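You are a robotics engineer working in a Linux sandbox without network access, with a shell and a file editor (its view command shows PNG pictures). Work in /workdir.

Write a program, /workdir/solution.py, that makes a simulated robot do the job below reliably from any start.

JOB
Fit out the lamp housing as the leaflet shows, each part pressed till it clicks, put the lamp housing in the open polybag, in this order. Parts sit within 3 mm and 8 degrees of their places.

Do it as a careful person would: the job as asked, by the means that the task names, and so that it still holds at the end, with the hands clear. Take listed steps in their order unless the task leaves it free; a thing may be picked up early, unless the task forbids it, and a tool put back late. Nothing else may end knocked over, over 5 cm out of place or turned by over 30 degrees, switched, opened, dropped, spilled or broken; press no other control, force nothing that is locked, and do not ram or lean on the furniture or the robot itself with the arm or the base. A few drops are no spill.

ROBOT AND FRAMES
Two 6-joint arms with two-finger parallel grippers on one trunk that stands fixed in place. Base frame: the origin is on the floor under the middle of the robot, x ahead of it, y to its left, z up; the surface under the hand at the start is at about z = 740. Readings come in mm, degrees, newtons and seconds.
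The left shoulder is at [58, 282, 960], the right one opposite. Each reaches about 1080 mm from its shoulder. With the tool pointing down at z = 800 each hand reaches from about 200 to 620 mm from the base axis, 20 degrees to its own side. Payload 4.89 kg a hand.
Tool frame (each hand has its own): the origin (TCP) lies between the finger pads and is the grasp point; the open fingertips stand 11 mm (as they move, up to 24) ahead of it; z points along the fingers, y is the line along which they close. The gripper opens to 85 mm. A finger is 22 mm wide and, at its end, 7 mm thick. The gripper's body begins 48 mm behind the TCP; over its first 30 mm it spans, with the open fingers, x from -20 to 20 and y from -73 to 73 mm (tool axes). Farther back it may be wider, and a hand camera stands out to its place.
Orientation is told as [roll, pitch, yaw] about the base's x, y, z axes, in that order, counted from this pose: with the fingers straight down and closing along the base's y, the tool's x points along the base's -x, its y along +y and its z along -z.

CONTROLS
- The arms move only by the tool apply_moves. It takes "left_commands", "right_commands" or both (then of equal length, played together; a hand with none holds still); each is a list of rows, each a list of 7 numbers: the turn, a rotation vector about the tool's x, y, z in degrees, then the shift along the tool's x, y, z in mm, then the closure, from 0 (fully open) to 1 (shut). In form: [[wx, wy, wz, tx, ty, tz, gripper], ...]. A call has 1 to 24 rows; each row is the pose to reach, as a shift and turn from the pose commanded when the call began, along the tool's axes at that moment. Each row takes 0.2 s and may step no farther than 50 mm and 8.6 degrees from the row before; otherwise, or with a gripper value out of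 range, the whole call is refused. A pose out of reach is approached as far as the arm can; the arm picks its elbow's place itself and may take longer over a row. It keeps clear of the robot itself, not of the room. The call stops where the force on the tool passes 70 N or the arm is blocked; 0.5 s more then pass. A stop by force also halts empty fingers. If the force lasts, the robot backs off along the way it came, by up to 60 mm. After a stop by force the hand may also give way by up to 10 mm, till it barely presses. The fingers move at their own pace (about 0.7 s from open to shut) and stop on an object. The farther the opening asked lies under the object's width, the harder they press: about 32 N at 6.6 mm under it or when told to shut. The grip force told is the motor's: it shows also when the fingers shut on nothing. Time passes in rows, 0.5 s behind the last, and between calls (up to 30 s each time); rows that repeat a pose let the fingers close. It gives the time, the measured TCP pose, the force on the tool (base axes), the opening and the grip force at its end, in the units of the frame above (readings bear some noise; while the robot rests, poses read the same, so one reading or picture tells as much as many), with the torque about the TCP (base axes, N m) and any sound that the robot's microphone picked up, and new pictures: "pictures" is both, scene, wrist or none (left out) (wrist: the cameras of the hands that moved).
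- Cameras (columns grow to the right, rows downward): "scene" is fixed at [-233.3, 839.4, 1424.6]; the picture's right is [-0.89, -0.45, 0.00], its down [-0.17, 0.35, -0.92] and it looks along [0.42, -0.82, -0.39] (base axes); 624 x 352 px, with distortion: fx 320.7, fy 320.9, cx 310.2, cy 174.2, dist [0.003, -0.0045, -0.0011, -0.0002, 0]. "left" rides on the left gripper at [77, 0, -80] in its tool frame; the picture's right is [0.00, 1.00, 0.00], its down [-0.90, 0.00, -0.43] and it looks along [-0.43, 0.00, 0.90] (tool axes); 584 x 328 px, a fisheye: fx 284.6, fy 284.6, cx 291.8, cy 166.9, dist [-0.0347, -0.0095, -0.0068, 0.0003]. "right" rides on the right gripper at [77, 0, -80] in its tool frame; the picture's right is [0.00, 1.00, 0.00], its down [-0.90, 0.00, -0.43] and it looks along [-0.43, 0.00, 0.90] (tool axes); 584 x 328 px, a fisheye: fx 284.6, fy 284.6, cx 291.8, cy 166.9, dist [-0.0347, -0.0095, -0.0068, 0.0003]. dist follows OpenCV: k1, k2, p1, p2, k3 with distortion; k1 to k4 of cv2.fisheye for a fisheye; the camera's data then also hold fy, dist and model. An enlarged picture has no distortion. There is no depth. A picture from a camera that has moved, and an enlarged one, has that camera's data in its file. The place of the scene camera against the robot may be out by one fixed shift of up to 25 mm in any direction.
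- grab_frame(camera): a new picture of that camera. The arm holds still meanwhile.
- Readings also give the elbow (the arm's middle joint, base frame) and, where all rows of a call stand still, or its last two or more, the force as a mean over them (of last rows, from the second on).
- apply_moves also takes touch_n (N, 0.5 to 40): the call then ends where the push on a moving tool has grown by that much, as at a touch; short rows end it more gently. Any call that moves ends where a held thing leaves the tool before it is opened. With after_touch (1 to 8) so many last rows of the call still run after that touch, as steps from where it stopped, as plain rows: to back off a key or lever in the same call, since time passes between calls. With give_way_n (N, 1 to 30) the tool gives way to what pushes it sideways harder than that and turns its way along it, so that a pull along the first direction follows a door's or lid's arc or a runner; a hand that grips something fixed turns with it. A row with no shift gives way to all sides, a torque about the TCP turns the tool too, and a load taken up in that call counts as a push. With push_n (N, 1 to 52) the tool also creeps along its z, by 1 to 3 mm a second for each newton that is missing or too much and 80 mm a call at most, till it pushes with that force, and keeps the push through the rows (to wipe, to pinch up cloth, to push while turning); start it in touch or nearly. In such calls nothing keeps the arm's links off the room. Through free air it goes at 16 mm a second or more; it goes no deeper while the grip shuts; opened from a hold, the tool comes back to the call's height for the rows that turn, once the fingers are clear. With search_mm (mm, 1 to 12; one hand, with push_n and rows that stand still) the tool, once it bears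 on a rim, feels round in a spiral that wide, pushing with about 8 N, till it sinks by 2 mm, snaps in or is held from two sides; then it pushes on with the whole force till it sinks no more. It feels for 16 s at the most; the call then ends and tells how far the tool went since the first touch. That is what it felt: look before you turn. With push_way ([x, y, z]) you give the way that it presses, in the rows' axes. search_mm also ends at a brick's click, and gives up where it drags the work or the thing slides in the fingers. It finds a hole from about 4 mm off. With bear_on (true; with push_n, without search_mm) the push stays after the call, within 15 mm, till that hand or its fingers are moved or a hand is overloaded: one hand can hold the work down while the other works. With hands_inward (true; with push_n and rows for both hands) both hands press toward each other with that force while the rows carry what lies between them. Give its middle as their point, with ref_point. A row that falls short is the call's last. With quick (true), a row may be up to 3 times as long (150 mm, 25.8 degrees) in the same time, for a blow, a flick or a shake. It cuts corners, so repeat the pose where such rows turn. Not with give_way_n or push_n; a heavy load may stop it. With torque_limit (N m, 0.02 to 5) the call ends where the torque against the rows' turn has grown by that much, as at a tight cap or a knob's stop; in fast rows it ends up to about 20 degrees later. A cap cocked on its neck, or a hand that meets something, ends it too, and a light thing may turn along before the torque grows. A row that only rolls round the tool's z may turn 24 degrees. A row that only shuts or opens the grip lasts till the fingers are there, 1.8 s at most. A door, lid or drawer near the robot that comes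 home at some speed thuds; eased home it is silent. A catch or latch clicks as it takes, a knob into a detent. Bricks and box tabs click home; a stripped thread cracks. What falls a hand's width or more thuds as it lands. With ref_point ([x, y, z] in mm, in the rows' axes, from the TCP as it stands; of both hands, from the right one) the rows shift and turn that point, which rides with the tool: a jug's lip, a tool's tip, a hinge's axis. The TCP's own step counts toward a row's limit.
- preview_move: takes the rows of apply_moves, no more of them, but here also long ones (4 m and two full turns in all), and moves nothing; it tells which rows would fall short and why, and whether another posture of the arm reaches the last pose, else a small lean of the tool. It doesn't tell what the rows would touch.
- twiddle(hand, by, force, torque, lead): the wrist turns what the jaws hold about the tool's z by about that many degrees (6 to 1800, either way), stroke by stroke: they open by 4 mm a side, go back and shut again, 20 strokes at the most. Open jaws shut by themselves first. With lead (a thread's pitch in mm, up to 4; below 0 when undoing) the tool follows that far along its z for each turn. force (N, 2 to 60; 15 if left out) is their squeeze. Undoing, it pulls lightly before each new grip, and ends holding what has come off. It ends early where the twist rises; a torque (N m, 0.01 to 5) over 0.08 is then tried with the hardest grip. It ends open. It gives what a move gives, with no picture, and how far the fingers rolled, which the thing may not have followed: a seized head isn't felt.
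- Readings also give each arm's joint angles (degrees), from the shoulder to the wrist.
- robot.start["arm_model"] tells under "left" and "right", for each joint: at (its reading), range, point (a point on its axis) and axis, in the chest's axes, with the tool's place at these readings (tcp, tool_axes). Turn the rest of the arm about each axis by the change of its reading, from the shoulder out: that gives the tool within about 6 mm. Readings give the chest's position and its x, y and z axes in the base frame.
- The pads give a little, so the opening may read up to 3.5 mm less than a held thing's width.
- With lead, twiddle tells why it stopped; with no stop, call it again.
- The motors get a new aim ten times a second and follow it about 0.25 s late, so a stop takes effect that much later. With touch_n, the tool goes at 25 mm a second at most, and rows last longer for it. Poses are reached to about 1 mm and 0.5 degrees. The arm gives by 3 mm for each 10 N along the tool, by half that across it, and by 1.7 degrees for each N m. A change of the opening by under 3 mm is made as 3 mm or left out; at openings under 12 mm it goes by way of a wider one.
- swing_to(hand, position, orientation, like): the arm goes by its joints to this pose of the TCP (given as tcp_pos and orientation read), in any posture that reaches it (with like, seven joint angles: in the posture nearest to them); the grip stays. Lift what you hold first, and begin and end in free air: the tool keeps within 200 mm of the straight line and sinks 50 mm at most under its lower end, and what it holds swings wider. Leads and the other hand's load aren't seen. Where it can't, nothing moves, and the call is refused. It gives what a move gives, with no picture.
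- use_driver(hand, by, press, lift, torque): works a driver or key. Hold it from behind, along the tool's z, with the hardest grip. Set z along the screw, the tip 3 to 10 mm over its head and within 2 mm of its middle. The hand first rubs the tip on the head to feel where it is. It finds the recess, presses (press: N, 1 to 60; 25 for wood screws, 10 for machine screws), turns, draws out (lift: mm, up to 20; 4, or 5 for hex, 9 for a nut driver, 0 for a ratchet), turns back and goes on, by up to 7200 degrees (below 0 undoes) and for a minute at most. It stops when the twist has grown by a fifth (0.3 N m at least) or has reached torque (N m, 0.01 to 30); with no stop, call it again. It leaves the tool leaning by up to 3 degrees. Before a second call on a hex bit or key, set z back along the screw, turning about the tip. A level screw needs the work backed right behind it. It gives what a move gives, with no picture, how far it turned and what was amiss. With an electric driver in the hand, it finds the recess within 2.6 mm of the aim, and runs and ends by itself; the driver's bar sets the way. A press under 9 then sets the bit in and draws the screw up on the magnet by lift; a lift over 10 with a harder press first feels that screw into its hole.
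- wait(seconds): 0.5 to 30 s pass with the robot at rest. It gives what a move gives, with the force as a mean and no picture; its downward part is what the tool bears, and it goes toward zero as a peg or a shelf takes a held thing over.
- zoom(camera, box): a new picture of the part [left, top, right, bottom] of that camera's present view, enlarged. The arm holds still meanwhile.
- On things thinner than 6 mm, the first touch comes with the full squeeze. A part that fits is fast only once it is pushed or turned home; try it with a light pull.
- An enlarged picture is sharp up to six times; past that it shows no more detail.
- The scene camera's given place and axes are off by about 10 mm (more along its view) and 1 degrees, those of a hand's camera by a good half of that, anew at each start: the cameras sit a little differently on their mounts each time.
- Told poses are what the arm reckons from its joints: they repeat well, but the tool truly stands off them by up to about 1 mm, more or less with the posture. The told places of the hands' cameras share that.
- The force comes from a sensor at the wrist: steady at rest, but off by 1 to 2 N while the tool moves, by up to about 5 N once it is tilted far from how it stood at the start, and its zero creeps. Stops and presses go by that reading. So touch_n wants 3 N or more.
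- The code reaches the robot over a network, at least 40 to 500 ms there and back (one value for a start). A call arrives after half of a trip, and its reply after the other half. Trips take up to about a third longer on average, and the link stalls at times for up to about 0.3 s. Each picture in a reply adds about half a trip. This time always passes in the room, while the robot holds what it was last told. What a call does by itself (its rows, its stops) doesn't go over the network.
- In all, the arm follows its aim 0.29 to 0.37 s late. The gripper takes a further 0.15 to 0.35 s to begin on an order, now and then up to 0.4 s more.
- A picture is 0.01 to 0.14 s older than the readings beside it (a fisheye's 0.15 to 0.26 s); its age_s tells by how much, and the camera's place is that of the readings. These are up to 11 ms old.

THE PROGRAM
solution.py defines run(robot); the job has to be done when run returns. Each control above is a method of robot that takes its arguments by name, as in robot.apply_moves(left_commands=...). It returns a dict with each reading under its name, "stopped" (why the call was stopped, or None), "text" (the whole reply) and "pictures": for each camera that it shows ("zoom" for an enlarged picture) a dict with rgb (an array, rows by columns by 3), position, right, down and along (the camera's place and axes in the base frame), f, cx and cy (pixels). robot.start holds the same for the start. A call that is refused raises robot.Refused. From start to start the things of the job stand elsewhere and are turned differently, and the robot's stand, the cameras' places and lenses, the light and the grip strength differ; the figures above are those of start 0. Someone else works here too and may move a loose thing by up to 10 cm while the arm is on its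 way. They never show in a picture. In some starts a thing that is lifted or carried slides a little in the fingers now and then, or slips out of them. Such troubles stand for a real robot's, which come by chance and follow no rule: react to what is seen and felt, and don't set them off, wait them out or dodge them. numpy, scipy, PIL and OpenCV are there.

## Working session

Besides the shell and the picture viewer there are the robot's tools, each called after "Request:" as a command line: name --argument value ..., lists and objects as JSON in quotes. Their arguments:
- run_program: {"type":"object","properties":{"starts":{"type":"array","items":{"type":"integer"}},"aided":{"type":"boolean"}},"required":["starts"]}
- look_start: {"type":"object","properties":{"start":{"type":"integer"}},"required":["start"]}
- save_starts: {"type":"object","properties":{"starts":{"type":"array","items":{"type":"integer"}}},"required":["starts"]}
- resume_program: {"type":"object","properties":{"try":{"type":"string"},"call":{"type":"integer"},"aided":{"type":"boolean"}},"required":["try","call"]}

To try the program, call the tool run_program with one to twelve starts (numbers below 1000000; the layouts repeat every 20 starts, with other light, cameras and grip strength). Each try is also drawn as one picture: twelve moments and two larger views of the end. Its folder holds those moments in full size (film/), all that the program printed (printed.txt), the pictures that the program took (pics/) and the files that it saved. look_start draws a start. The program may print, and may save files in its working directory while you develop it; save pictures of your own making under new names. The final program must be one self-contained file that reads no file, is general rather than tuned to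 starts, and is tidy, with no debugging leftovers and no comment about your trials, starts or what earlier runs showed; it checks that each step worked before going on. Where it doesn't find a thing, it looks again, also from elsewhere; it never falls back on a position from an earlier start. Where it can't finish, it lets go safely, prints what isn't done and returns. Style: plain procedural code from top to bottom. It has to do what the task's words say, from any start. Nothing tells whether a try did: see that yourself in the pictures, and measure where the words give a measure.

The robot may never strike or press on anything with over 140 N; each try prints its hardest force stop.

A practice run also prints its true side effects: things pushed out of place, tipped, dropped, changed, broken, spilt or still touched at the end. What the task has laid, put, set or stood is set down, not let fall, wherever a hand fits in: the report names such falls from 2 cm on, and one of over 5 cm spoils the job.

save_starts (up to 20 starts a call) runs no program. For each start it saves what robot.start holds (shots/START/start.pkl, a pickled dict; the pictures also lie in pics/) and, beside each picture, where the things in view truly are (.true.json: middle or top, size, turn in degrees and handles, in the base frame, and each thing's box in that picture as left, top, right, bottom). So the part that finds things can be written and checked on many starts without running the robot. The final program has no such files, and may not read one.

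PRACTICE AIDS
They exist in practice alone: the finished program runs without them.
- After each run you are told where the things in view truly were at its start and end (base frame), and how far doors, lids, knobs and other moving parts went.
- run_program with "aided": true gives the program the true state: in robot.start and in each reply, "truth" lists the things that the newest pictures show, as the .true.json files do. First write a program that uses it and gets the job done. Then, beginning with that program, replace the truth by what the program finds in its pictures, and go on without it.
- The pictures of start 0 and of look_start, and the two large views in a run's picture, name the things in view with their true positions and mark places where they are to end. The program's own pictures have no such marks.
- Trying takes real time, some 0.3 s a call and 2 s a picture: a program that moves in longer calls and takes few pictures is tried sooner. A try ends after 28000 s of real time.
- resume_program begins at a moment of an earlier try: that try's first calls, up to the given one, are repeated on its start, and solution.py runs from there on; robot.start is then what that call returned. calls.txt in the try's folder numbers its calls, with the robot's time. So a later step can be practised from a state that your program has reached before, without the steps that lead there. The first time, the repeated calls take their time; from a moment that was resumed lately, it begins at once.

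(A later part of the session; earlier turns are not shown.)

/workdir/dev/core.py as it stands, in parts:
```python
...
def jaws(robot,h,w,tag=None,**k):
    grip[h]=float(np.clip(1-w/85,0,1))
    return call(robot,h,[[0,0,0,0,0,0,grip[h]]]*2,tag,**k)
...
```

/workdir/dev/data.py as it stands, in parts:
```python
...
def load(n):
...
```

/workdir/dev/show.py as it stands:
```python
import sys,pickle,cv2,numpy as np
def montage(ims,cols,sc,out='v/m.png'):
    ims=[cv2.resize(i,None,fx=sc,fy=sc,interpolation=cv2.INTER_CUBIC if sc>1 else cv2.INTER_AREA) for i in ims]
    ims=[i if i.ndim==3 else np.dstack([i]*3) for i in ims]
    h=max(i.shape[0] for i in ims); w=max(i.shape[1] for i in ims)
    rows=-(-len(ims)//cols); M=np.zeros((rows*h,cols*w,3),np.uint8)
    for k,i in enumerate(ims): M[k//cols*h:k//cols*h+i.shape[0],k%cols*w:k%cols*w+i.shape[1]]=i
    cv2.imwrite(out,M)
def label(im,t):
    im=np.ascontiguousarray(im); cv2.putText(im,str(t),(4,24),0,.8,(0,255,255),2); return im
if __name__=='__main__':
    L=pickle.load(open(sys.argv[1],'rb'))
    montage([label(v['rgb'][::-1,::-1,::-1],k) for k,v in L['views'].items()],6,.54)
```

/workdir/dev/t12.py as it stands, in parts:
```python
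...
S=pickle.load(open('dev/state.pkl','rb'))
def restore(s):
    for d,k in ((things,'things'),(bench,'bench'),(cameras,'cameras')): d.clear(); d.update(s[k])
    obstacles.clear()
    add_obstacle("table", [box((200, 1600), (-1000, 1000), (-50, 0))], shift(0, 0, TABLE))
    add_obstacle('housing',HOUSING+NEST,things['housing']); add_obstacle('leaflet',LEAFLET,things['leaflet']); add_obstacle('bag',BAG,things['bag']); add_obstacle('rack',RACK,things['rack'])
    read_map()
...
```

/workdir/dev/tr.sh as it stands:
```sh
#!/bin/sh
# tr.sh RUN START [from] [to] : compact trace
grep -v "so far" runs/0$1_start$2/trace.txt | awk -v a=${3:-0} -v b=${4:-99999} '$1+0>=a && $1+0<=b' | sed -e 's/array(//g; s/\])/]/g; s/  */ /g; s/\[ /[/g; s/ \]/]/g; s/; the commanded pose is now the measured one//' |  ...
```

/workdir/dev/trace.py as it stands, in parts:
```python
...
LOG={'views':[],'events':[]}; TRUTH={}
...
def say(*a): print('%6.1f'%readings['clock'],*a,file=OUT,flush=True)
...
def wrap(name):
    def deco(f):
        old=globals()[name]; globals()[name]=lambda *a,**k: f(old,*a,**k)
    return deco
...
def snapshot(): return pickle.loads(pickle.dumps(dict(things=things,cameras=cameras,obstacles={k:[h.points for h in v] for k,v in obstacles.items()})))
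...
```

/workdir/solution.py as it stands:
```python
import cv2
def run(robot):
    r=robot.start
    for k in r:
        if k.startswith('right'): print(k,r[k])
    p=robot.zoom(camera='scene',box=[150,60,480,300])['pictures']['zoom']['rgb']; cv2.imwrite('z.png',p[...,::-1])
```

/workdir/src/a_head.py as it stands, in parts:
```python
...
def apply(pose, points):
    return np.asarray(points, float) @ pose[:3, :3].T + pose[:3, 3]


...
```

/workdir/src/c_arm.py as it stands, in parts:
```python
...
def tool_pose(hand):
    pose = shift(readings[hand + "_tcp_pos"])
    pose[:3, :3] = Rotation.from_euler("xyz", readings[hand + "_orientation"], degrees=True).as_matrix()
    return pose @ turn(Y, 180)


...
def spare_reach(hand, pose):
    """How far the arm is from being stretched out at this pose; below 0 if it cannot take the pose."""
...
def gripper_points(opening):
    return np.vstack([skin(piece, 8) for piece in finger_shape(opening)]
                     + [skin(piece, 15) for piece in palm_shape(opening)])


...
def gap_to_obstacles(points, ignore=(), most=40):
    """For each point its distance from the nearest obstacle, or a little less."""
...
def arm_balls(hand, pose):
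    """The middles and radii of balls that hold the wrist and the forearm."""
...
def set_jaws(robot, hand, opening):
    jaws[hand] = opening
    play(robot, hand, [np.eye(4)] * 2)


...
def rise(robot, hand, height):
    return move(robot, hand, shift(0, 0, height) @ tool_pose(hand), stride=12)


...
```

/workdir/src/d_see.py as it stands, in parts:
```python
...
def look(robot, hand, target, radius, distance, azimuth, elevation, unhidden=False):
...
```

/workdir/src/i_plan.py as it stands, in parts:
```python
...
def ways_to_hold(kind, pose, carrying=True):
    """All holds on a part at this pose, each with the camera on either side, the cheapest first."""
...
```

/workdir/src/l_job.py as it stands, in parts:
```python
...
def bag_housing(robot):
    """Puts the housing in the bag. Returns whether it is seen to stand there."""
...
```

```bash
cd /workdir && cat dev/trace.py dev/chaos.py dev/sum.sh dev/br.sh dev/t12.py; ls runs | tail -5
```

```text
# ======== dev trace
import pickle, time
np.set_printoptions(precision=1,suppress=True,linewidth=200)
LOG={'views':[],'events':[]}; TRUTH={}
OUT=open('trace.txt','w')
def say(*a): print('%6.1f'%readings['clock'],*a,file=OUT,flush=True)
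def note_truth(r):
    if r.get('truth'):
        for name in {t['name'] for t in r['truth']}: TRUTH[name]=[t for t in r['truth'] if t['name']==name]
def wrap(name):
    def deco(f):
        old=globals()[name]; globals()[name]=lambda *a,**k: f(old,*a,**k)
    return deco
@wrap('play')
def _(old,robot,hand,steps,**o):
    r=old(robot,hand,steps,**o); LOG['calls']=LOG.get('calls',0)+1
    extra=[l for l in r['text'].split('\n') if not l.startswith(('left_','right_','chest','clock')) and 'allow a turn' not in l and 'changed by as much' not in l]
    rep=[l for l in extra if 'so far' in l]
    if rep==LOG.get('rep'): extra=[l for l in extra if l not in rep]
    LOG['rep']=rep
    if extra: say('   !',hand,tool_pose(hand)[:3,3],'F',r[hand+'_wrist_force'],'o',r[hand+'_opening'],extra)
    return r
@wrap('photograph')
def _(old,robot,hand,target,radius):
    got={}
    class Spy:
        def zoom(self,**k): got.update(robot.zoom(**k)); return got
    v=old(Spy(),hand,target,radius); v['truth']=got.get('truth'); LOG['calls']=LOG.get('calls',0)+1
    v['n']=len(LOG['views']); LOG['views'].append(dict(v,rgb=cv2.imencode('.png',v['rgb'])[1],clock=readings['clock'],call=LOG['calls'])); return v
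@wrap('viewpoint')
def _(old,*a):
    p=old(*a)
    if p is None: say('NO VIEWPOINT',a)
    return p
def snapshot(): return pickle.loads(pickle.dumps(dict(things=things,cameras=cameras,obstacles={k:[h.points for h in v] for k,v in obstacles.items()})))
@wrap('survey')
def _(old,robot):
    ok=old(robot); say('survey',ok,{k:(v[:2,3].round().tolist(),round(heading(v[:3,0]))) for k,v in things.items()},[(min(p['misfits'],key=p['misfits'].get),p['middle'][:2].round().tolist()) for p in bench.get('parts',[])]); return ok
@wrap('find_pose')
def _(old,kind,views,part):
    s,P=old(kind,views,part); LOG['events'].append(('pose',kind,[v['n'] for v in views],part,s,P,snapshot()))
    say('pose',kind,views[0]['hand'],'%.2f'%s,None if P is None else (P[:3,3],(P[2,:3]*100).round(),round(heading(P[:3,0]))),'views',[v['n'] for v in views],'call',LOG['calls']); return s,P
@wrap('plan_move')
def _(old,*a):
    w=old(*a)
    if w is None: say('NO PLAN')
    else: say('plan','%s cost %.1f close %s tilt %.0f open +%.0f %s'%(w['hand'],w['cost'],'xyz'[np.argmax(abs(w['grip'][:3,1]))],angle_between((w['pose']@w['grip'])[:3,2],-UP),w['opening']-w['width'],'SEAT %d'%w['number'] if 'seat' in w else 'roll %.0f to %s next %s'%(norm(rotation_vector(w['tipped'])),w['goal'][:2,3].round(),w['next hand'])))
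    return w
@wrap('still_there')
def _(old,robot,hand,kind,pose):
    ok=old(robot,hand,kind,pose); LOG['events'].append(('there',kind,[len(LOG['views'])-1],None,ok,pose,snapshot()))
    if not ok: say('NOT THERE view',len(LOG['views'])-1)
    return ok
@wrap('take')
def _(old,robot,way):
    g=way['grip']; ok=old(robot,way); h=way['hand']; say('take' if ok else 'TAKE FAILED','o',readings[h+'_opening'],'grip N',readings[h+'_finger_force'],'missed',(inv(g)@way['grip'])[:3,3],'call',LOG['calls']); return ok
@wrap('look_at_housing')
def _(old,robot,hand):
    H=things['housing']; n=len(LOG['views']); ok=old(robot,hand); D=inv(H)@things['housing']
    LOG['events'].append(('housing',LOG.get('kind'),list(range(n,len(LOG['views']))),None,ok,LOG.get('grip'),snapshot()))
    say('housing',ok,D[:2,3],'%.1f'%heading(D[:3,0]),'views',list(range(n,len(LOG['views'])))); return ok
@wrap('lower')
def _(old,robot,hand,goal,*hs):
    r=old(robot,hand,goal,*hs)
    if hand in loads or jaws[hand]==0 or r: say('   lower',tool_pose(hand)[:3,3]-goal[:3,3],'F',readings[hand+'_wrist_force'],'touch' if r else 'free')
    return r
@wrap('feel_seat')
def _(old,robot,way,offset):
    r=old(robot,way,offset); hand=way['hand']; LOG['goal']=things['housing']@way['seat']@way['grip']
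    say('   lower',tool_pose(hand)[:3,3]-LOG['goal'][:3,3],'%.0fN'%(push_of(hand)-r[1])); return r
@wrap('press')
def _(old,robot,hand,unloaded,depth):
    old(robot,hand,unloaded,depth); say('press' if clicked() else 'PRESS FAILED',tool_pose(hand)[:3,3]-LOG['goal'][:3,3],'F',readings[hand+'_wrist_force'])
@wrap('press_home')
def _(old,robot,way):
    LOG['kind'],LOG['grip']=way['kind'],way['grip']; r=old(robot,way); LOG['kind']=None
    if not r: say('SEAT FAILED')
    return r
@wrap('run')
def _(old,robot):
    try: old(robot)
    finally:
        LOG['bench']={k:(np.float16(v) if k in('tones','quality') else v) for k,v in bench.items() if k not in('space','inland')}; LOG['snap']=snapshot()
        say('END cpu %.0f'%time.process_time(),'calls',LOG.get('calls')); pickle.dump(LOG,open('log.pkl','wb'))


# ======== dev chaos: drop parts on purpose
CHAOS={'left':dict(DROPS),'rng':None}
@wrap('take')
def _(old,robot,way):
    ok=old(robot,way)
    if CHAOS['rng'] is None: CHAOS['rng']=np.random.default_rng(int(abs(robot.start['left_tcp_pos'][0])*10+robot.start['right_tcp_pos'][2]*10)+SEED)
    CHAOS['armed']=ok and CHAOS['left'].get(way['kind'],0)>0 and 'seat' in way; CHAOS['way']=way
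    return ok
@wrap('travel')
def _(old,robot,hand,goal,rest=1):
    if not (CHAOS.get('armed') and hand in loads): return old(robot,hand,goal,rest)
    CHAOS['armed']=False; way=CHAOS['way']; rng=CHAOS['rng']; CHAOS['left'][way['kind']]-=1
    if MODE=='tumble':
        P=tool_pose(hand); Q=P@turn(Y,rng.choice([-1,1])*rng.uniform(30,50))
        if spare_reach(hand,Q)<0: Q=P@inv(inv(P)@Q)
        move(robot,hand,shift(0,0,rng.uniform(30,60))@P); move(robot,hand,shift(0,0,tool_pose(hand)[2,3]-P[2,3])@Q)
    else:
        old(robot,hand,shift(*rng.uniform(-40,40,2),rng.uniform(0,15))@goal,rest)
    set_jaws(robot,hand,85); set_jaws(robot,hand,0); say('CHAOS drop',way['kind'],tool_pose(hand)[:3,3]); return 'left the tool'
#!/bin/sh
# sum.sh RUN : one line per start + anomalies
for d in runs/0$1_start* runs/$1_start*; do [ -f $d/trace.txt ] || continue
echo "== $d $(grep END $d/trace.txt) snaps $(grep -c 'snap' $d/trace.txt) $(cat $d/printed.txt | tail -2 | cut -c1-200)"
grep -E "FAILED|NO |NOT |False|left the tool|pop|thud|CHAOS|blocked|short|pose .* 0\.[0-7]" $d/trace.txt | sed -e 's/array(//g; s/  */ /g; s/; the commanded pose.*//' | cut -c1-${W:-130} | head -${N:-12}
done
#!/bin/sh
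# brief trace: br.sh RUN START from to
sh dev/tr.sh $1 $2 ${3:-0} ${4:-99999} | grep -v -E "^ *[0-9.]* (take o|housing True|press |! .*snap)" | sed -e 's/ call [0-9]*//; s/views \[\([0-9]*\),[^]]*\]/v\1/; s/open +10 //; s/pose //; s/plan //' | cut -c1-${W:-120}
exec(open('dev/data.py').read())
S=pickle.load(open('dev/state.pkl','rb'))
def restore(s):
    for d,k in ((things,'things'),(bench,'bench'),(cameras,'cameras')): d.clear(); d.update(s[k])
    obstacles.clear()
    add_obstacle("table", [box((200, 1600), (-1000, 1000), (-50, 0))], shift(0, 0, TABLE))
    add_obstacle('housing',HOUSING+NEST,things['housing']); add_obstacle('leaflet',LEAFLET,things['leaflet']); add_obstacle('bag',BAG,things['bag']); add_obstacle('rack',RACK,things['rack'])
    read_map()
def tell(w):
    t=w['pose']@w['grip']
    return '%s cost %.1f close %s tilt %.0f open +%.0f %s'%(w['hand'],w['cost'],'xyz'[np.argmax(abs(w['grip'][:3,1]))],angle_between(t[:3,2],-UP),w['opening']-w['width'],'SEAT %d'%w['number'] if 'seat' in w else 'roll %.0f to %s next %s'%(norm(rotation_vector(w['tipped'])),(w['goal'][:2,3]-things['housing'][:2,3]).round(),w['next hand']))
if __name__=='__main__':
  for n in [int(a) for a in sys.argv[1:]] or S:
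    s=S[n]; restore(s); print(n,things['housing'][:2,3].round())
    left={k:dict(enumerate(v)) for k,v in SEATS.items()}
    for kind,P,name in sorted(s['found'],key=lambda f:list(SHAPES).index(f[0])):
        part=min(bench['parts'],key=lambda p:norm(p['middle'][:2]-P[:2,3])); hand='left'; seats=left[kind]
        if kind=='grommet': P=set_on(740,kind,levelled(P))
        for step in range(4):
            t0=time.time(); w=plan_move(kind,part,P,seats,hand,0)
            if w is None: print('   ',kind,'NO PLAN',P[2,:3],P[:3,3]-things['housing'][:3,3]); break
            if step or kind=='clip' or w['cost']>.5: print('   ',kind,step,P[2,:3],tell(w),'%.1fs'%(time.time()-t0))
            if step==0: wipe_from_map(part); part={'name':''}
            if 'seat' in w: del seats[w['number']]; break
            P=set_on(740,kind,w['goal']@inv(w['tipped'])@w['settled']); hand=w['next hand']
025_start2
025_start5
025_start6
025_start7
026_start6
```

View /workdir/start0/pics/000_scene.png

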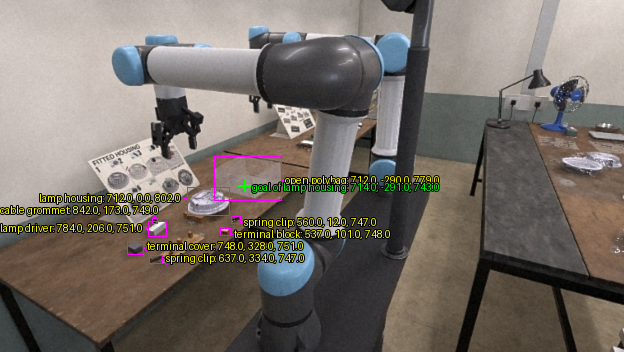

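```bash
cd /workdir && head -20 dev/data.py && timeout 560 python3 dev/t12.py 2>&1 | cut -c1-140 | awk '/NO PLAN/ || /^[0-9]/ || /cost (1[0-9]|2[0-9])/' | head -70
```

```text
import sys,pickle,glob,time
sys.path.insert(0,'dev')
from show import *
exec(''.join(open(f).read() for f in sorted(glob.glob('src/[a-y]_*.py'))))
np.set_printoptions(precision=2,suppress=True,linewidth=170)
def load(n):
    L=pickle.load(open(glob.glob(f'runs/01[678]_start{n}/log.pkl')[0],'rb'))
    cameras.update(L['cameras']); obstacles.clear(); things.clear(); bench.clear()
    T={}
    for (name,c),t in L['truth'].items(): T.setdefault(name.split()[-1],[]).append(t)
    L['T']=T; L['H']=np.array([*T['housing'][0]['centre'][:2],TABLE+HOUSING_HEIGHT])
    C=pickle.load(open('dev/cal.pkl','rb'))[n]
    for h in HANDS: cameras[h]['correction']=C[h][1]
    things['housing']=C['left'][0]
    return L
def bgr(v): return np.ascontiguousarray(v['rgb'][...,::-1])
20 [711.  -0.]
21 [ 762. -100.]
    driver 0 [ 0. -0.  1.] left cost 13.3 close y tilt 25 open +10 roll 0 to [ 10. 180.] next right 0.2s
22 [611.  50.]
23 [712.  49.]
24 [712.  50.]
25 [562. 100.]
26 [712. -50.]
27 [712.  50.]
    clip 0 [0. 1. 0.] left cost 12.5 close z tilt 0 open +10 roll 0 to [-15. 180.] next left 0.2s
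    block 0 [ 0. -0.  1.] left cost 12.7 close y tilt 0 open +10 roll 0 to [ 10. 180.] next left 0.2s
28 [611. -50.]
29 [712.  50.]
30 [712.  -0.]
    clip 0 [ 0.24 -0.05  0.97] left cost 13.4 close x tilt 14 open +10 roll 0 to [-15. 230.] next right 0.1s
31 [712. 101.]
    clip NO PLAN [-0.16 -0.   -0.99] [-149.58  288.4   -67.79]
32 [562.  49.]
33 [611.  50.]
    block NO PLAN [ 0.09  0.99 -0.07] [-113.1   -39.56  -67.11]
34 [ 662. -101.]
    clip 0 [-0.24  0.07 -0.97] left cost 15.3 close y tilt 12 open +10 roll 0 to [ 10. 280.] next right 0.4s
35 [713. 101.]
36 [663. -50.]
37 [ 612. -100.]
    clip 0 [-0.17 -0.07 -0.98] left cost 14.8 close y tilt 16 open +10 roll 0 to [135. -70.] next left 0.6s
38 [663. -50.]
    clip 0 [-0.1  -0.14 -0.98] left cost 15.3 close y tilt 10 open +10 roll 0 to [ 35. 280.] next left 0.5s
39 [662.  -1.]
```

```bash
cd /workdir && cat > dev/t21.py <<'E'
import sys
args=sys.argv[1:]; sys.argv=sys.argv[:1]; __name__='x'
exec(open('dev/t12.py').read())
for n,kk in ((31,'clip'),(33,'block')):
    s=S[n]; restore(s)
    for kind,P,name in s['found']:
        if kind!=kk: continue
        part=min(bench['parts'],key=lambda p:norm(p['middle'][:2]-P[:2,3]))
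        print(n,kind,P[:3,3],P[2,:3],'rack frame',apply(inv(things['rack']),P[:3,3]))
        res=[]
        for w,h in product(ways_to_hold(kind,P),HANDS):
            T=w['pose']@w['grip']
            if spare_reach(h,T)<4: continue
            pts=gripper_points(round(w['opening'])); m,r=arm_balls(h,T)
            res.append((min(gap_to_obstacles(apply(T,pts),[part['name']])-4*(pts[:,2]<-14)),(gap_to_obstacles(m,most=110)-r).min(),w['cost'],h))
        res.sort(key=lambda r:-min(r[0],r[1])); print(len(res),res[:4])
E
python3 dev/t21.py; grep -h "pose" runs/02[0-4]_start{31,51,11,33,53,13}/trace.txt 2>/dev/null | sed -e 's/array(//g; s/  */ /g' | cut -c1-120 | head -40; ls -d runs/*start{11,31,51,13,33,53}
```

```text
31 clip [712.21 402.17 746.9 ] [0. 1. 0.] rack frame [103.21  61.16   6.9 ]
442 [(np.float64(4.994422851748254), np.float64(36.0), np.float64(15.790546251502754), 'left'), (np.float64(4.994422851748254), np.float64(36.0), np.float64(15.790546251502754), 'left'), (np.float64(4.994422851748254), np.float64(36.0), np.float64(16.540546251502754), 'left'), (np.float64(4.994422851748254), np.float64(36.0), np.float64(16.540546251502754), 'left')]
31 clip [562.6  389.25 742.01] [-0.16 -0.   -0.99] rack frame [-46.42  48.5    2.01]
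588 [(np.float64(-0.26142399829495844), np.float64(36.0), np.float64(22.524923993592648), 'left'), (np.float64(-0.29308370454077703), np.float64(36.0), np.float64(19.01492399359265), 'left'), (np.float64(-0.29308370454077703), np.float64(36.0), np.float64(19.01492399359265), 'left'), (np.float64(-0.31326866926576713), np.float64(36.0), np.float64(17.764923993592646), 'left')]
33 block [498.39  10.44 742.69] [ 0.09  0.99 -0.07] rack frame [  -9.83 -279.34    2.69]
524 [(np.float64(-0.5036202780026997), np.float64(36.0), np.float64(15.666666666666666), 'right'), (np.float64(-0.5036202780026997), np.float64(36.0), np.float64(15.666666666666666), 'left'), (np.float64(-0.5036202780026997), np.float64(36.0), np.float64(15.666666666666666), 'right'), (np.float64(-0.5438416804926192), np.float64(36.0), np.float64(17.666666666666664), 'right')]
 107.4 pose clip left 0.94 ([562.5, 389. , 741.8]), [-17., 3., -98.]), -83) views [19, 20, 21] call 50
 125.8 pose clip left 0.94 ([562.2, 388.9, 742.1]), [-17., 6., -98.]), -84) views [23, 24, 25] call 58
 171.1 pose clip left 0.94 ([672.6, 479.8, 743.3]), [-19., 0., -98.]), -80) views [28, 29, 30] call 79
 220.6 pose clip left 0.91 ([775.5, 370. , 744.1]), [ 0., 0., 100.]), 101) views [33, 34, 35] call 100
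 288.8 pose clip left 0.91 ([712.1, 401.4, 746.9]), [ 0., 100., -0.]), 62) views [39, 40, 41] call 136
 336.7 pose clip left 0.93 ([670. , 483. , 744.1]), [ 0., 0., 100.]), 63) views [44, 45, 46] call 157
 402.6 pose grommet left 0.94 ([746.7, 319.6, 749.3]), [ -0., -0., 100.]), 2) views [51, 52, 53] call 192
 465.0 pose block left 0.90 ([543.5, 447.6, 748. ]), [ 0., -0., 100.]), 152) views [57, 58, 59] call 227
 542.6 pose block left 0.90 ([696. , 354.2, 748. ]), [ -0., -0., 100.]), -28) views [63, 64, 65] call 270
 628.2 pose block right 0.90 ([596.7, 179.2, 748. ]), [ -0., 0., 100.]), 2) views [69, 70, 71] call 315
 714.6 pose block left 0.90 ([595.8, 180. , 748. ]), [ -0., 0., 100.]), 2) views [75, 76, 77] call 361
 804.8 pose block right 0.89 ([596.6, 179.6, 748. ]), [ -0., -0., 100.]), -179) views [81, 82, 83] call 406
 894.6 pose block left 0.90 ([596.7, 179.9, 748. ]), [ 0., 0., 100.]), 30) views [87, 88, 89] call 453
 980.6 pose block right 0.90 ([596.6, 179.8, 748. ]), [ -0., 0., 100.]), 30) views [93, 94, 95] call 498
1100.8 pose block left 0.89 ([595.9, 179.5, 748. ]), [ 0., 0., 100.]), 30) views [102, 103, 104] call 555
1192.7 pose block right 0.90 ([596.8, 179.9, 748. ]), [ -0., 0., 100.]), 29) views [108, 109, 110] call 601
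1293.6 pose block left 0.90 ([596.3, 179.3, 748. ]), [ -0., -0., 100.]), 29) views [114, 115, 116] call 651
1379.7 pose block right 0.90 ([596.8, 179.6, 748. ]), [ -0., 0., 100.]), 28) views [120, 121, 122] call 696
1468.8 pose block left 0.90 ([596. , 179.5, 748. ]), [ 0., 0., 100.]), 28) views [126, 127, 128] call 743
1555.7 pose block right 0.89 ([597.5, 179.5, 748. ]), [ -0., 0., 100.]), 28) views [132, 133, 134] call 788
1644.9 pose block left 0.90 ([596.2, 179.5, 748. ]), [ 0., 0., 100.]), 27) views [138, 139, 140] call 835
1732.8 pose block right 0.90 ([597.3, 178.9, 748. ]), [ -0., 0., 100.]), 27) views [144, 145, 146] call 880
1831.5 pose block left 0.91 ([596.4, 180.5, 748. ]), [ 0., 0., 100.]), 26) views [151, 152, 153] call 931
1852.2 pose block right 0.89 ([596.5, 180.1, 748. ]), [ 0., 0., 100.]), 27) views [155, 156, 157] call 940
1941.4 pose block left 0.90 ([596.7, 180.1, 748. ]), [ 0., 0., 100.]), 26) views [161, 162, 163] call 987
2024.1 pose block left 0.90 ([722.4, 354.1, 748. ]), [ -0., 0., 100.]), 26) views [167, 168, 169] call 1031
2110.5 pose block right 0.90 ([597.1, 4.2, 748. ]), [ 0., 0., 100.]), 56) views [173, 174, 175] call 1076
2199.0 pose block left 0.90 ([597.1, 30.1, 748. ]), [ 0., -0., 100.]), 86) views [179, 180, 181] call 1124
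2218.9 pose block right 0.90 ([597.3, 29.8, 748. ]), [ 0., 0., 100.]), 86) views [183, 184, 185] call 1133
2318.2 pose block left 0.90 ([596.1, 29.7, 748. ]), [ 0., 0., 100.]), 86) views [189, 190, 191] call 1182
2422.7 pose block right 0.90 ([597. , 29.9, 748. ]), [ 0., 0., 100.]), 86) views [195, 196, 197] call 1231
 107.7 pose clip left 0.90 ([712.1, 401.4, 746.9]), [ 0., 100., -0.]), 62) views [19, 20, 21] call 50
 155.8 pose clip left 0.90 ([669.4, 483.4, 744.1]), [ -0., 0., 100.]), 65) views [24, 25, 26] call 71
 217.8 pose clip left 0.94 ([562.1, 389.2, 743.3]), [-19., 0., -98.]), -83) views [30, 31, 32] call 106
 253.4 pose clip left 0.94 ([557.6, 386.1, 743.3]), [-19., 0., -98.]), -78) views [35, 36, 37] call 123
 305.5 pose clip left 0.92 ([704.4, 387.9, 744.1]), [ -0., -0., 100.]), -138) views [40, 41, 42] call 145
 378.7 pose grommet left 0.95 ([746.7, 319.8, 749.3]), [ -0., 0., 100.]), 4) views [46, 47, 48] call 183
 446.6 pose block left 0.95 ([543.6, 447.6, 748. ]), [ 0., -0., 100.]), 152) views [52, 53, 54] call 221
 508.1 pose cover left 0.97 ([724.1, 259.1, 751. ]), [ 0., 0., 100.]), 14) views [58, 59, 60] call 257
 580.4 pose driver left 0.98 ([762.9, 523.6, 751. ]), [ -0., -0., 100.]), -27) views [64, 65, 66] call 297
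runs/018_start31
runs/018_start33
runs/021_start51
runs/024_start51
runs/024_start53ls: cannot access 'runs/*start11': No such file or directory
ls: cannot access 'runs/*start13': No such file or directory
```

```bash
cd /workdir && for d in runs/01[5-9]_* runs/02[0-4]_*; do [ -f $d/trace.txt ] || continue; awk -v d=$d '/ pose /{k=$3} / take /{t=$1; n++} /left the tool/{print d, k, "lift",n, "dt", $1-t, $4,$5,$6,$7}' $d/trace.txt; done; echo; grep -l "END" runs/0*/trace.txt | wc -l; sh dev/tr.sh 24 52 640 9999 | cut -c1-170
```

```text
runs/021_start46 left lift 7 dt 3.8 [629. 96.4 864.3] F
runs/021_start46 left lift 8 dt 2 [687.3 201.3 861.2] F
runs/024_start44 left lift 7 dt 2.3 [723.8 325.7 865. ]
runs/024_start53 left lift 3 dt 1.7 [613.6 336.7 819.5] F
runs/024_start54 left lift 1 dt 2.7 [670.3 188.7 816.3] F
runs/024_start57 left lift 1 dt 2.5 [748.4 11.5 820. ]
runs/024_start57 left lift 2 dt 5.8 [ 747.6 -167.3 794.1]
runs/024_start59 left lift 1 dt 7.3 [608.5 363.9 800.6] F
runs/024_start59 left lift 2 dt 2.1 [609.9 320.8 890.2] F

30
```

```bash
cd /workdir && ls runs | tr '\n' ' ' | cut -c1-1500; echo; tail -25 runs/024_start52/trace.txt | sed -e 's/array(//g; s/  */ /g' | cut -c1-200; grep -h -A3 "left the tool" runs/024_start44/trace.txt | cut -c1-400
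```

```text
002_start0 003_start0 004_start0 005_start0 006_start0 007_start0 008_start0 009_start0 010_start0 011_start0 012_start0 013_start0 014_start0 015_start0 016_start21 016_start22 017_start20 017_start23 017_start24 017_start25 017_start26 017_start27 017_start28 017_start29 017_start30 018_start31 018_start32 018_start33 018_start34 018_start35 018_start36 018_start37 018_start38 018_start39 019_start20 019_start22 019_start23 019_start26 020_start20 020_start22 020_start23 020_start26 021_start40 021_start41 021_start42 021_start43 021_start44 021_start45 021_start46 021_start47 021_start48 021_start49 021_start50 021_start51 022_start41 023_start41 024_start43 024_start44 024_start50 024_start51 024_start52 024_start53 024_start54 024_start55 024_start56 024_start57 024_start58 024_start59 025_start0 025_start1 025_start2 025_start5 025_start6 025_start7 026_start6 

 386.3 pose block left 0.95 ([635.9, 208.1, 748. ]), [ 0., 0., 100.]), 136) views [47, 48, 49] call 200
 386.3 plan left cost 0.0 close x tilt 0 open +10 SEAT 0
 400.7 take o 30.0 grip N 36.8 missed [-0.1 0. 0. ] call 208
 404.5 housing True [0.8 0.6] -0.0 views [51]
 419.7 lower [ 0.4 -0.2 0.9] 6N
 424.5 ! left [529.9 52.5 840.3] F [-4.7, 2.5, 19.6] o 30.0 ['heard: snap']
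 425.7 press [ 0.2 0. -0.1] F [-1.9, 0.6, 7.6]
 443.2 pose cover left 0.97 ([617.6, 313.3, 751. ]), [ 0., 0., 100.]), 35) views [53, 54, 55] call 235
 443.2 plan left cost 0.0 close x tilt 0 open +10 SEAT 0
 460.8 take o 41.6 grip N 36.2 missed [-0.1 0. -0.3] call 243
 465.5 housing True [-0.1 0.5] -0.1 views [57]
 486.1 lower [ 0.1 -0.2 1.2] 7N
 492.0 ! left [529.3 52.6 840.6] F [-6.5, 1.8, 21.2] o 41.6 ['heard: snap']
 493.2 press [ 0.2 -0.4 0.2] F [-2.5, -0.3, 7.6]
 511.5 pose driver left 0.98 ([558.8, 463.6, 751. ]), [ 0., -0., 100.]), 95) views [59, 60, 61] call 275
 511.5 plan left cost 0.0 close x tilt 0 open +10 SEAT 0
 528.4 take o 66.0 grip N 36.2 missed [0.2 0. 0.1] call 283
 543.5 housing True [ 0.4 -0.1] -0.0 views [63, 64]
 564.0 lower [0. 0.4 0.9] 7N
 568.7 ! left [597.2 52.4 835. ] F [-4.8, 2.1, 17.1] o 66.0 ['heard: snap']
 569.9 press [ 0.1 -0.2 -0.2] F [-2.2, 0.8, 8.0]
 588.0 housing True [ 0.4 -0.2] 0.1 views [66]
 620.5 lower [ 0. 0. -1.2] F [-0.1, -0.8, -0.2] touch
 624.7 housing True [-1. -0.8] 0.1 views [67]
 627.4 END cpu 33 calls 328
 505.5    ! left [723.8 325.7 865. ] F [0.4, -0.4, -0.3] o 0.0 ['stopped in row 7 (left hand): the held thing left the tool; the commanded pose is now the measured one']
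 505.5 SEAT FAILED
 564.1 pose cover left 0.98 (array([730.4, 379.6, 751. ]), array([  0.,  -0., 100.]), 166) views [66, 67, 68] call 294
 564.1 plan left cost 0.1 close x tilt 0 open +10 SEAT 0
```

```bash
cd /workdir && tail -26 runs/024_start52/calls.txt | cut -c1-150; ls runs/024_start52 runs/026_start6; python3 - <<'E'
import pickle
L=pickle.load(open('runs/024_start52/log.pkl','rb')); print(L.keys()); print(L['snap'].keys() if 'snap' in L else None); print([ (e[0],e[1]) for e in L['events']][-5:])
E
```

```text
303 567.5 s apply_moves
304 568.7 s apply_moves
305 569.9 s apply_moves
306 571.9 s apply_moves
307 573.7 s apply_moves
308 579.4 s apply_moves
309 581.8 s apply_moves
310 584.8 s apply_moves
311 584.9 s zoom
312 588.0 s apply_moves
313 588.2 s zoom
314 590.3 s apply_moves
315 591.9 s apply_moves
316 594.5 s apply_moves
317 597.1 s apply_moves
318 598.9 s apply_moves
319 600.1 s apply_moves
320 605.7 s apply_moves
321 606.7 s apply_moves
322 612.3 s apply_moves
323 616.7 s apply_moves
324 620.5 s apply_moves
325 622.1 s apply_moves
326 624.7 s apply_moves
327 624.8 s zoom
328 627.4 s apply_moves
runs/024_start52:
calls.txt
film
film.png
log.pkl
pics
printed.txt
solution.py
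trace.txt

runs/026_start6:
calls.txt
film
film.png
pics
printed.txt
solution.py
z.png
dict_keys(['views', 'events', 'calls', 'kind', 'grip', 'goal'])
None
[('pose', 'driver'), ('there', 'driver'), ('housing', 'driver'), ('housing', None), ('housing', None)]
```

```bash
cd /workdir && cat > dev/resume_bag.py <<'E'

# ======== dev: resume before bagging, drop the housing part of the way
def restore_from(path, index):
    S=pickle.load(open(path,'rb'))['events'][index][6]
    things.update(S['things']); cameras.update(S['cameras'])
    for k,v in S['obstacles'].items():
        if not k.startswith('part'): obstacles[k]=[ConvexHull(p) for p in v]
    for h in HANDS: jaws[h]=readings[h+'_opening']
DROPPED=[]
@wrap('move')
def _(old,robot,hand,*goals,**o):
    if not DROPPED and jaws[hand]==0 and o.get('stride')==18:
        DROPPED.append(1); a=tool_pose(hand); b,c=goals
        if SHARE<0: g=[a+(b-a)*(1+SHARE)]
        else: g=[b,b+(c-b)*SHARE]
        for p in g: p[:3,:3]=b[:3,:3]
        old(robot,hand,*g,stride=18,rest=0); set_jaws(robot,hand,20); set_jaws(robot,hand,0); say('CHAOS drop housing',tool_pose(hand)[:3,3])
        if PEEK:
            p=tool_pose(hand)[:3,3]*[1,1,0]+[0,40,TABLE+30]; set_jaws(robot,hand,85); rise(robot,hand,60)
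            vs=[look(robot,hand,p,200,380,0,86)]+[look(robot,hand,p,130,300,a,60) for a in(-55,55)]
            cv2.imwrite('peek.png',np.hstack([v['rgb'][...,::-1] for v in vs])); say([ (t['name'],t.get('centre')) for t in vs[0]['truth'] or []]); raise SystemExit
        return 'left the tool'
    return old(robot,hand,*goals,**o)
def job(robot):
    readings.update(robot.start); restore_from(SOURCE,-3); say('bagged',bag_housing(robot))
def run(robot):
    try: job(robot)
    except SystemExit: pass
    finally: LOG['snap']=snapshot(); pickle.dump(LOG,open('log.pkl','wb'))
E
cat > dev/mkbag.sh <<'E'
cd /workdir; cat src/[a-z]_*.py dev/trace.py > solution.py; echo "SOURCE='/workdir/runs/${3:-024_start52}/log.pkl';SHARE=$1;PEEK=$2" >> solution.py; cat dev/resume_bag.py >> solution.py
E
sh dev/mkbag.sh 0.3 1
```

```text
(no output)
```

Request:
resume_program --try "024_start52" --call 307 --aided true

```text
start 52: the program ran to its end; ended at 622 s after 23 calls; force stops 0; side effects: bag housing was dropped, not set down; lamp housing was let fall 10 cm into its place; picture: runs/027_start52/film.png
truly, at the start (base frame, mm): spring clip middle [716.0, 443.0, 747.0], turned -87.0 degrees; spring clip middle [374.0, 306.0, 747.0], turned 178.0 degrees; cable grommet middle [554.0, 214.0, 749.0], turned 139.0 degrees; terminal block middle [636.0, 207.0, 748.0], turned 136.0 degrees; terminal cover middle [617.0, 313.0, 751.0], turned -146.0 degrees; lamp driver middle [558.0, 463.0, 751.0], turned 95.0 degrees; lamp housing middle [562.0, 50.0, 802.0], turned -90.0 degrees; open polybag middle [562.0, -240.0, 779.0]; leaflet middle [852.0, 165.0, 873.0], turned -84.0 degrees
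truly, at the end (base frame, mm): spring clip middle [563.0, 29.0, 829.0], turned 91.0 degrees; spring clip middle [566.0, -112.0, 766.0], turned -88.0 degrees; cable grommet middle [565.0, -49.0, 814.0], turned -136.0 degrees; terminal block middle [531.0, -52.0, 819.0], turned 92.0 degrees; terminal cover middle [531.0, -53.0, 822.0], turned -88.0 degrees; lamp driver middle [598.0, -51.0, 822.0], turned -88.0 degrees; lamp housing middle [564.0, -44.0, 804.0], turned -88.0 degrees; open polybag middle [563.0, -247.0, 776.0]; leaflet middle [852.0, 165.0, 873.0], turned -84.0 degrees
```

View /workdir/runs/027_start52/peek.png

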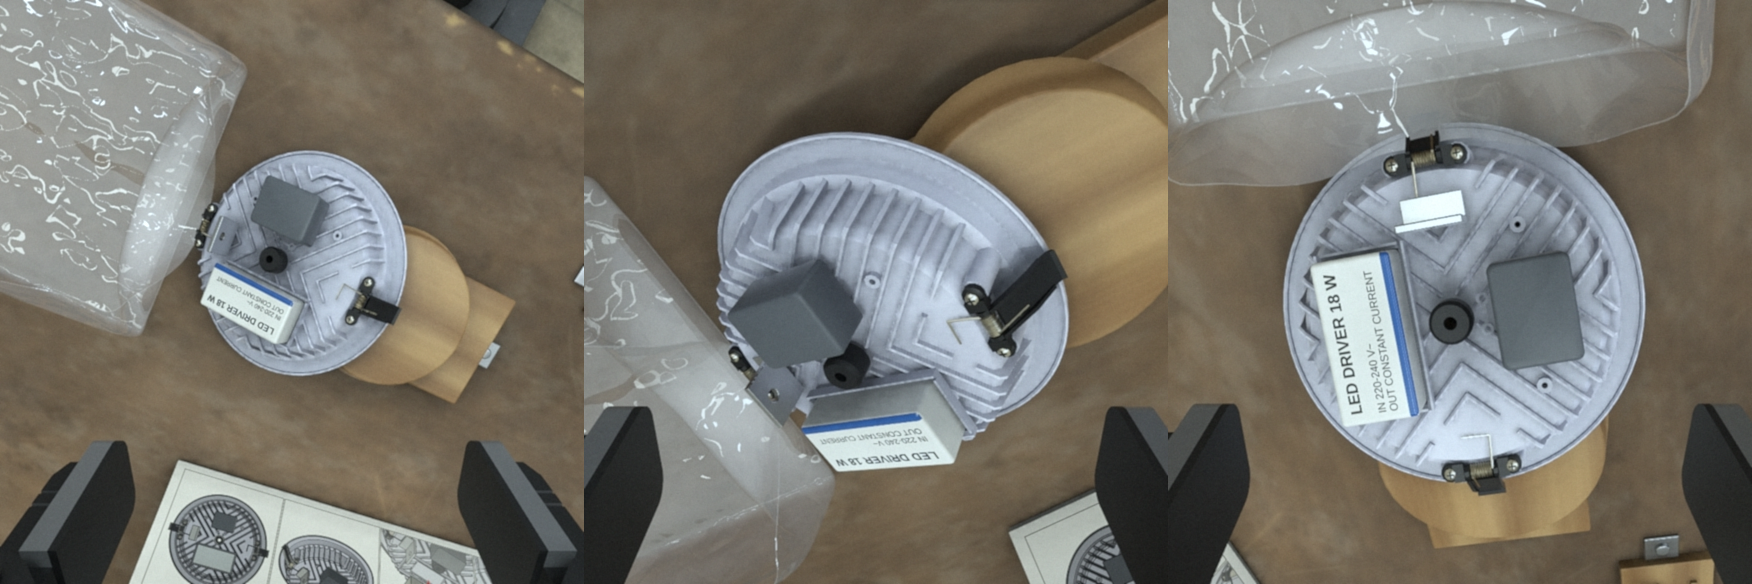

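```bash
cd /workdir && sh dev/mkbag.sh 0.52 1
```

```text
(no output)
```

Request:
resume_program --try "024_start52" --call 307 --aided true

```text
start 52: the program ran to its end; ended at 622 s after 23 calls; force stops 0; side effects: bag housing was dropped, not set down; lamp housing was let fall 10 cm into its place; picture: runs/028_start52/film.png
truly, at the start (base frame, mm): spring clip middle [716.0, 443.0, 747.0], turned -87.0 degrees; spring clip middle [374.0, 306.0, 747.0], turned 178.0 degrees; cable grommet middle [554.0, 214.0, 749.0], turned 139.0 degrees; terminal block middle [636.0, 207.0, 748.0], turned 136.0 degrees; terminal cover middle [617.0, 313.0, 751.0], turned -146.0 degrees; lamp driver middle [558.0, 463.0, 751.0], turned 95.0 degrees; lamp housing middle [562.0, 50.0, 802.0], turned -90.0 degrees; open polybag middle [562.0, -240.0, 779.0]; leaflet middle [852.0, 165.0, 873.0], turned -84.0 degrees
truly, at the end (base frame, mm): spring clip middle [558.0, -52.0, 795.0], turned 90.0 degrees; spring clip middle [560.0, -205.0, 771.0], turned -89.0 degrees; cable grommet middle [560.0, -131.0, 801.0], turned -134.0 degrees; terminal cover middle [526.0, -133.0, 810.0], turned -89.0 degrees; lamp driver middle [593.0, -132.0, 808.0], turned -89.0 degrees; lamp housing middle [559.0, -130.0, 790.0], turned -89.0 degrees; open polybag middle [560.0, -257.0, 769.0]
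```

```bash
cd /workdir && sh dev/mkbag.sh 0.75 1
```

```text
(no output)
```

Request:
resume_program --try "024_start52" --call 307 --aided true

```text
start 52: the program ran to its end; ended at 623 s after 23 calls; force stops 0; side effects: bag housing was dropped, not set down; lamp housing was let fall 13 cm into its place; picture: runs/029_start52/film.png
truly, at the start (base frame, mm): spring clip middle [716.0, 443.0, 747.0], turned -87.0 degrees; spring clip middle [374.0, 306.0, 747.0], turned 178.0 degrees; cable grommet middle [554.0, 214.0, 749.0], turned 139.0 degrees; terminal block middle [636.0, 207.0, 748.0], turned 136.0 degrees; terminal cover middle [617.0, 313.0, 751.0], turned -146.0 degrees; lamp driver middle [558.0, 463.0, 751.0], turned 95.0 degrees; lamp housing middle [562.0, 50.0, 802.0], turned -90.0 degrees; open polybag middle [562.0, -240.0, 779.0]; leaflet middle [852.0, 165.0, 873.0], turned -84.0 degrees
truly, at the end (base frame, mm): spring clip middle [565.0, -94.0, 768.0], turned 88.0 degrees; spring clip middle [562.0, -248.0, 765.0], turned -91.0 degrees; cable grommet middle [564.0, -172.0, 785.0], turned -136.0 degrees; terminal cover middle [530.0, -171.0, 793.0], turned -91.0 degrees; lamp driver middle [597.0, -172.0, 793.0], turned -91.0 degrees; lamp housing middle [564.0, -171.0, 774.0], turned -91.0 degrees; open polybag middle [564.0, -241.0, 768.0]
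```

```bash
cd /workdir && sh dev/mkbag.sh 0.1 1
```

```text
(no output)
```

Request:
resume_program --try "024_start52" --call 307 --aided true

```text
start 52: the program ran to its end; ended at 621 s after 23 calls; force stops 0; side effects: bag housing was dropped, not set down; lamp housing was let fall 8 cm into its place; picture: runs/030_start52/film.png
truly, at the start (base frame, mm): spring clip middle [716.0, 443.0, 747.0], turned -87.0 degrees; spring clip middle [374.0, 306.0, 747.0], turned 178.0 degrees; cable grommet middle [554.0, 214.0, 749.0], turned 139.0 degrees; terminal block middle [636.0, 207.0, 748.0], turned 136.0 degrees; terminal cover middle [617.0, 313.0, 751.0], turned -146.0 degrees; lamp driver middle [558.0, 463.0, 751.0], turned 95.0 degrees; lamp housing middle [562.0, 50.0, 802.0], turned -90.0 degrees; open polybag middle [562.0, -240.0, 779.0]; leaflet middle [852.0, 165.0, 873.0], turned -84.0 degrees
truly, at the end (base frame, mm): spring clip middle [571.0, 99.0, 825.0], turned 83.0 degrees; spring clip middle [555.0, -52.0, 794.0], turned -96.0 degrees; cable grommet middle [563.0, 20.0, 828.0], turned -141.0 degrees; terminal cover middle [529.0, 21.0, 837.0], turned -96.0 degrees; lamp driver middle [596.0, 15.0, 835.0], turned -96.0 degrees; lamp housing middle [563.0, 22.0, 817.0], turned -96.0 degrees; open polybag middle [562.0, -240.0, 779.0]; leaflet middle [852.0, 165.0, 873.0], turned -84.0 degrees
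```

```bash
cd /workdir && python3 -c "
import cv2,numpy as np
cv2.imwrite('v/m.png',cv2.resize(np.vstack([cv2.imread(f'runs/0{n}_start52/peek.png') for n in (28,29,30)]),None,fx=.62,fy=.62,interpolation=cv2.INTER_AREA))"
```

```text
(no output)
```

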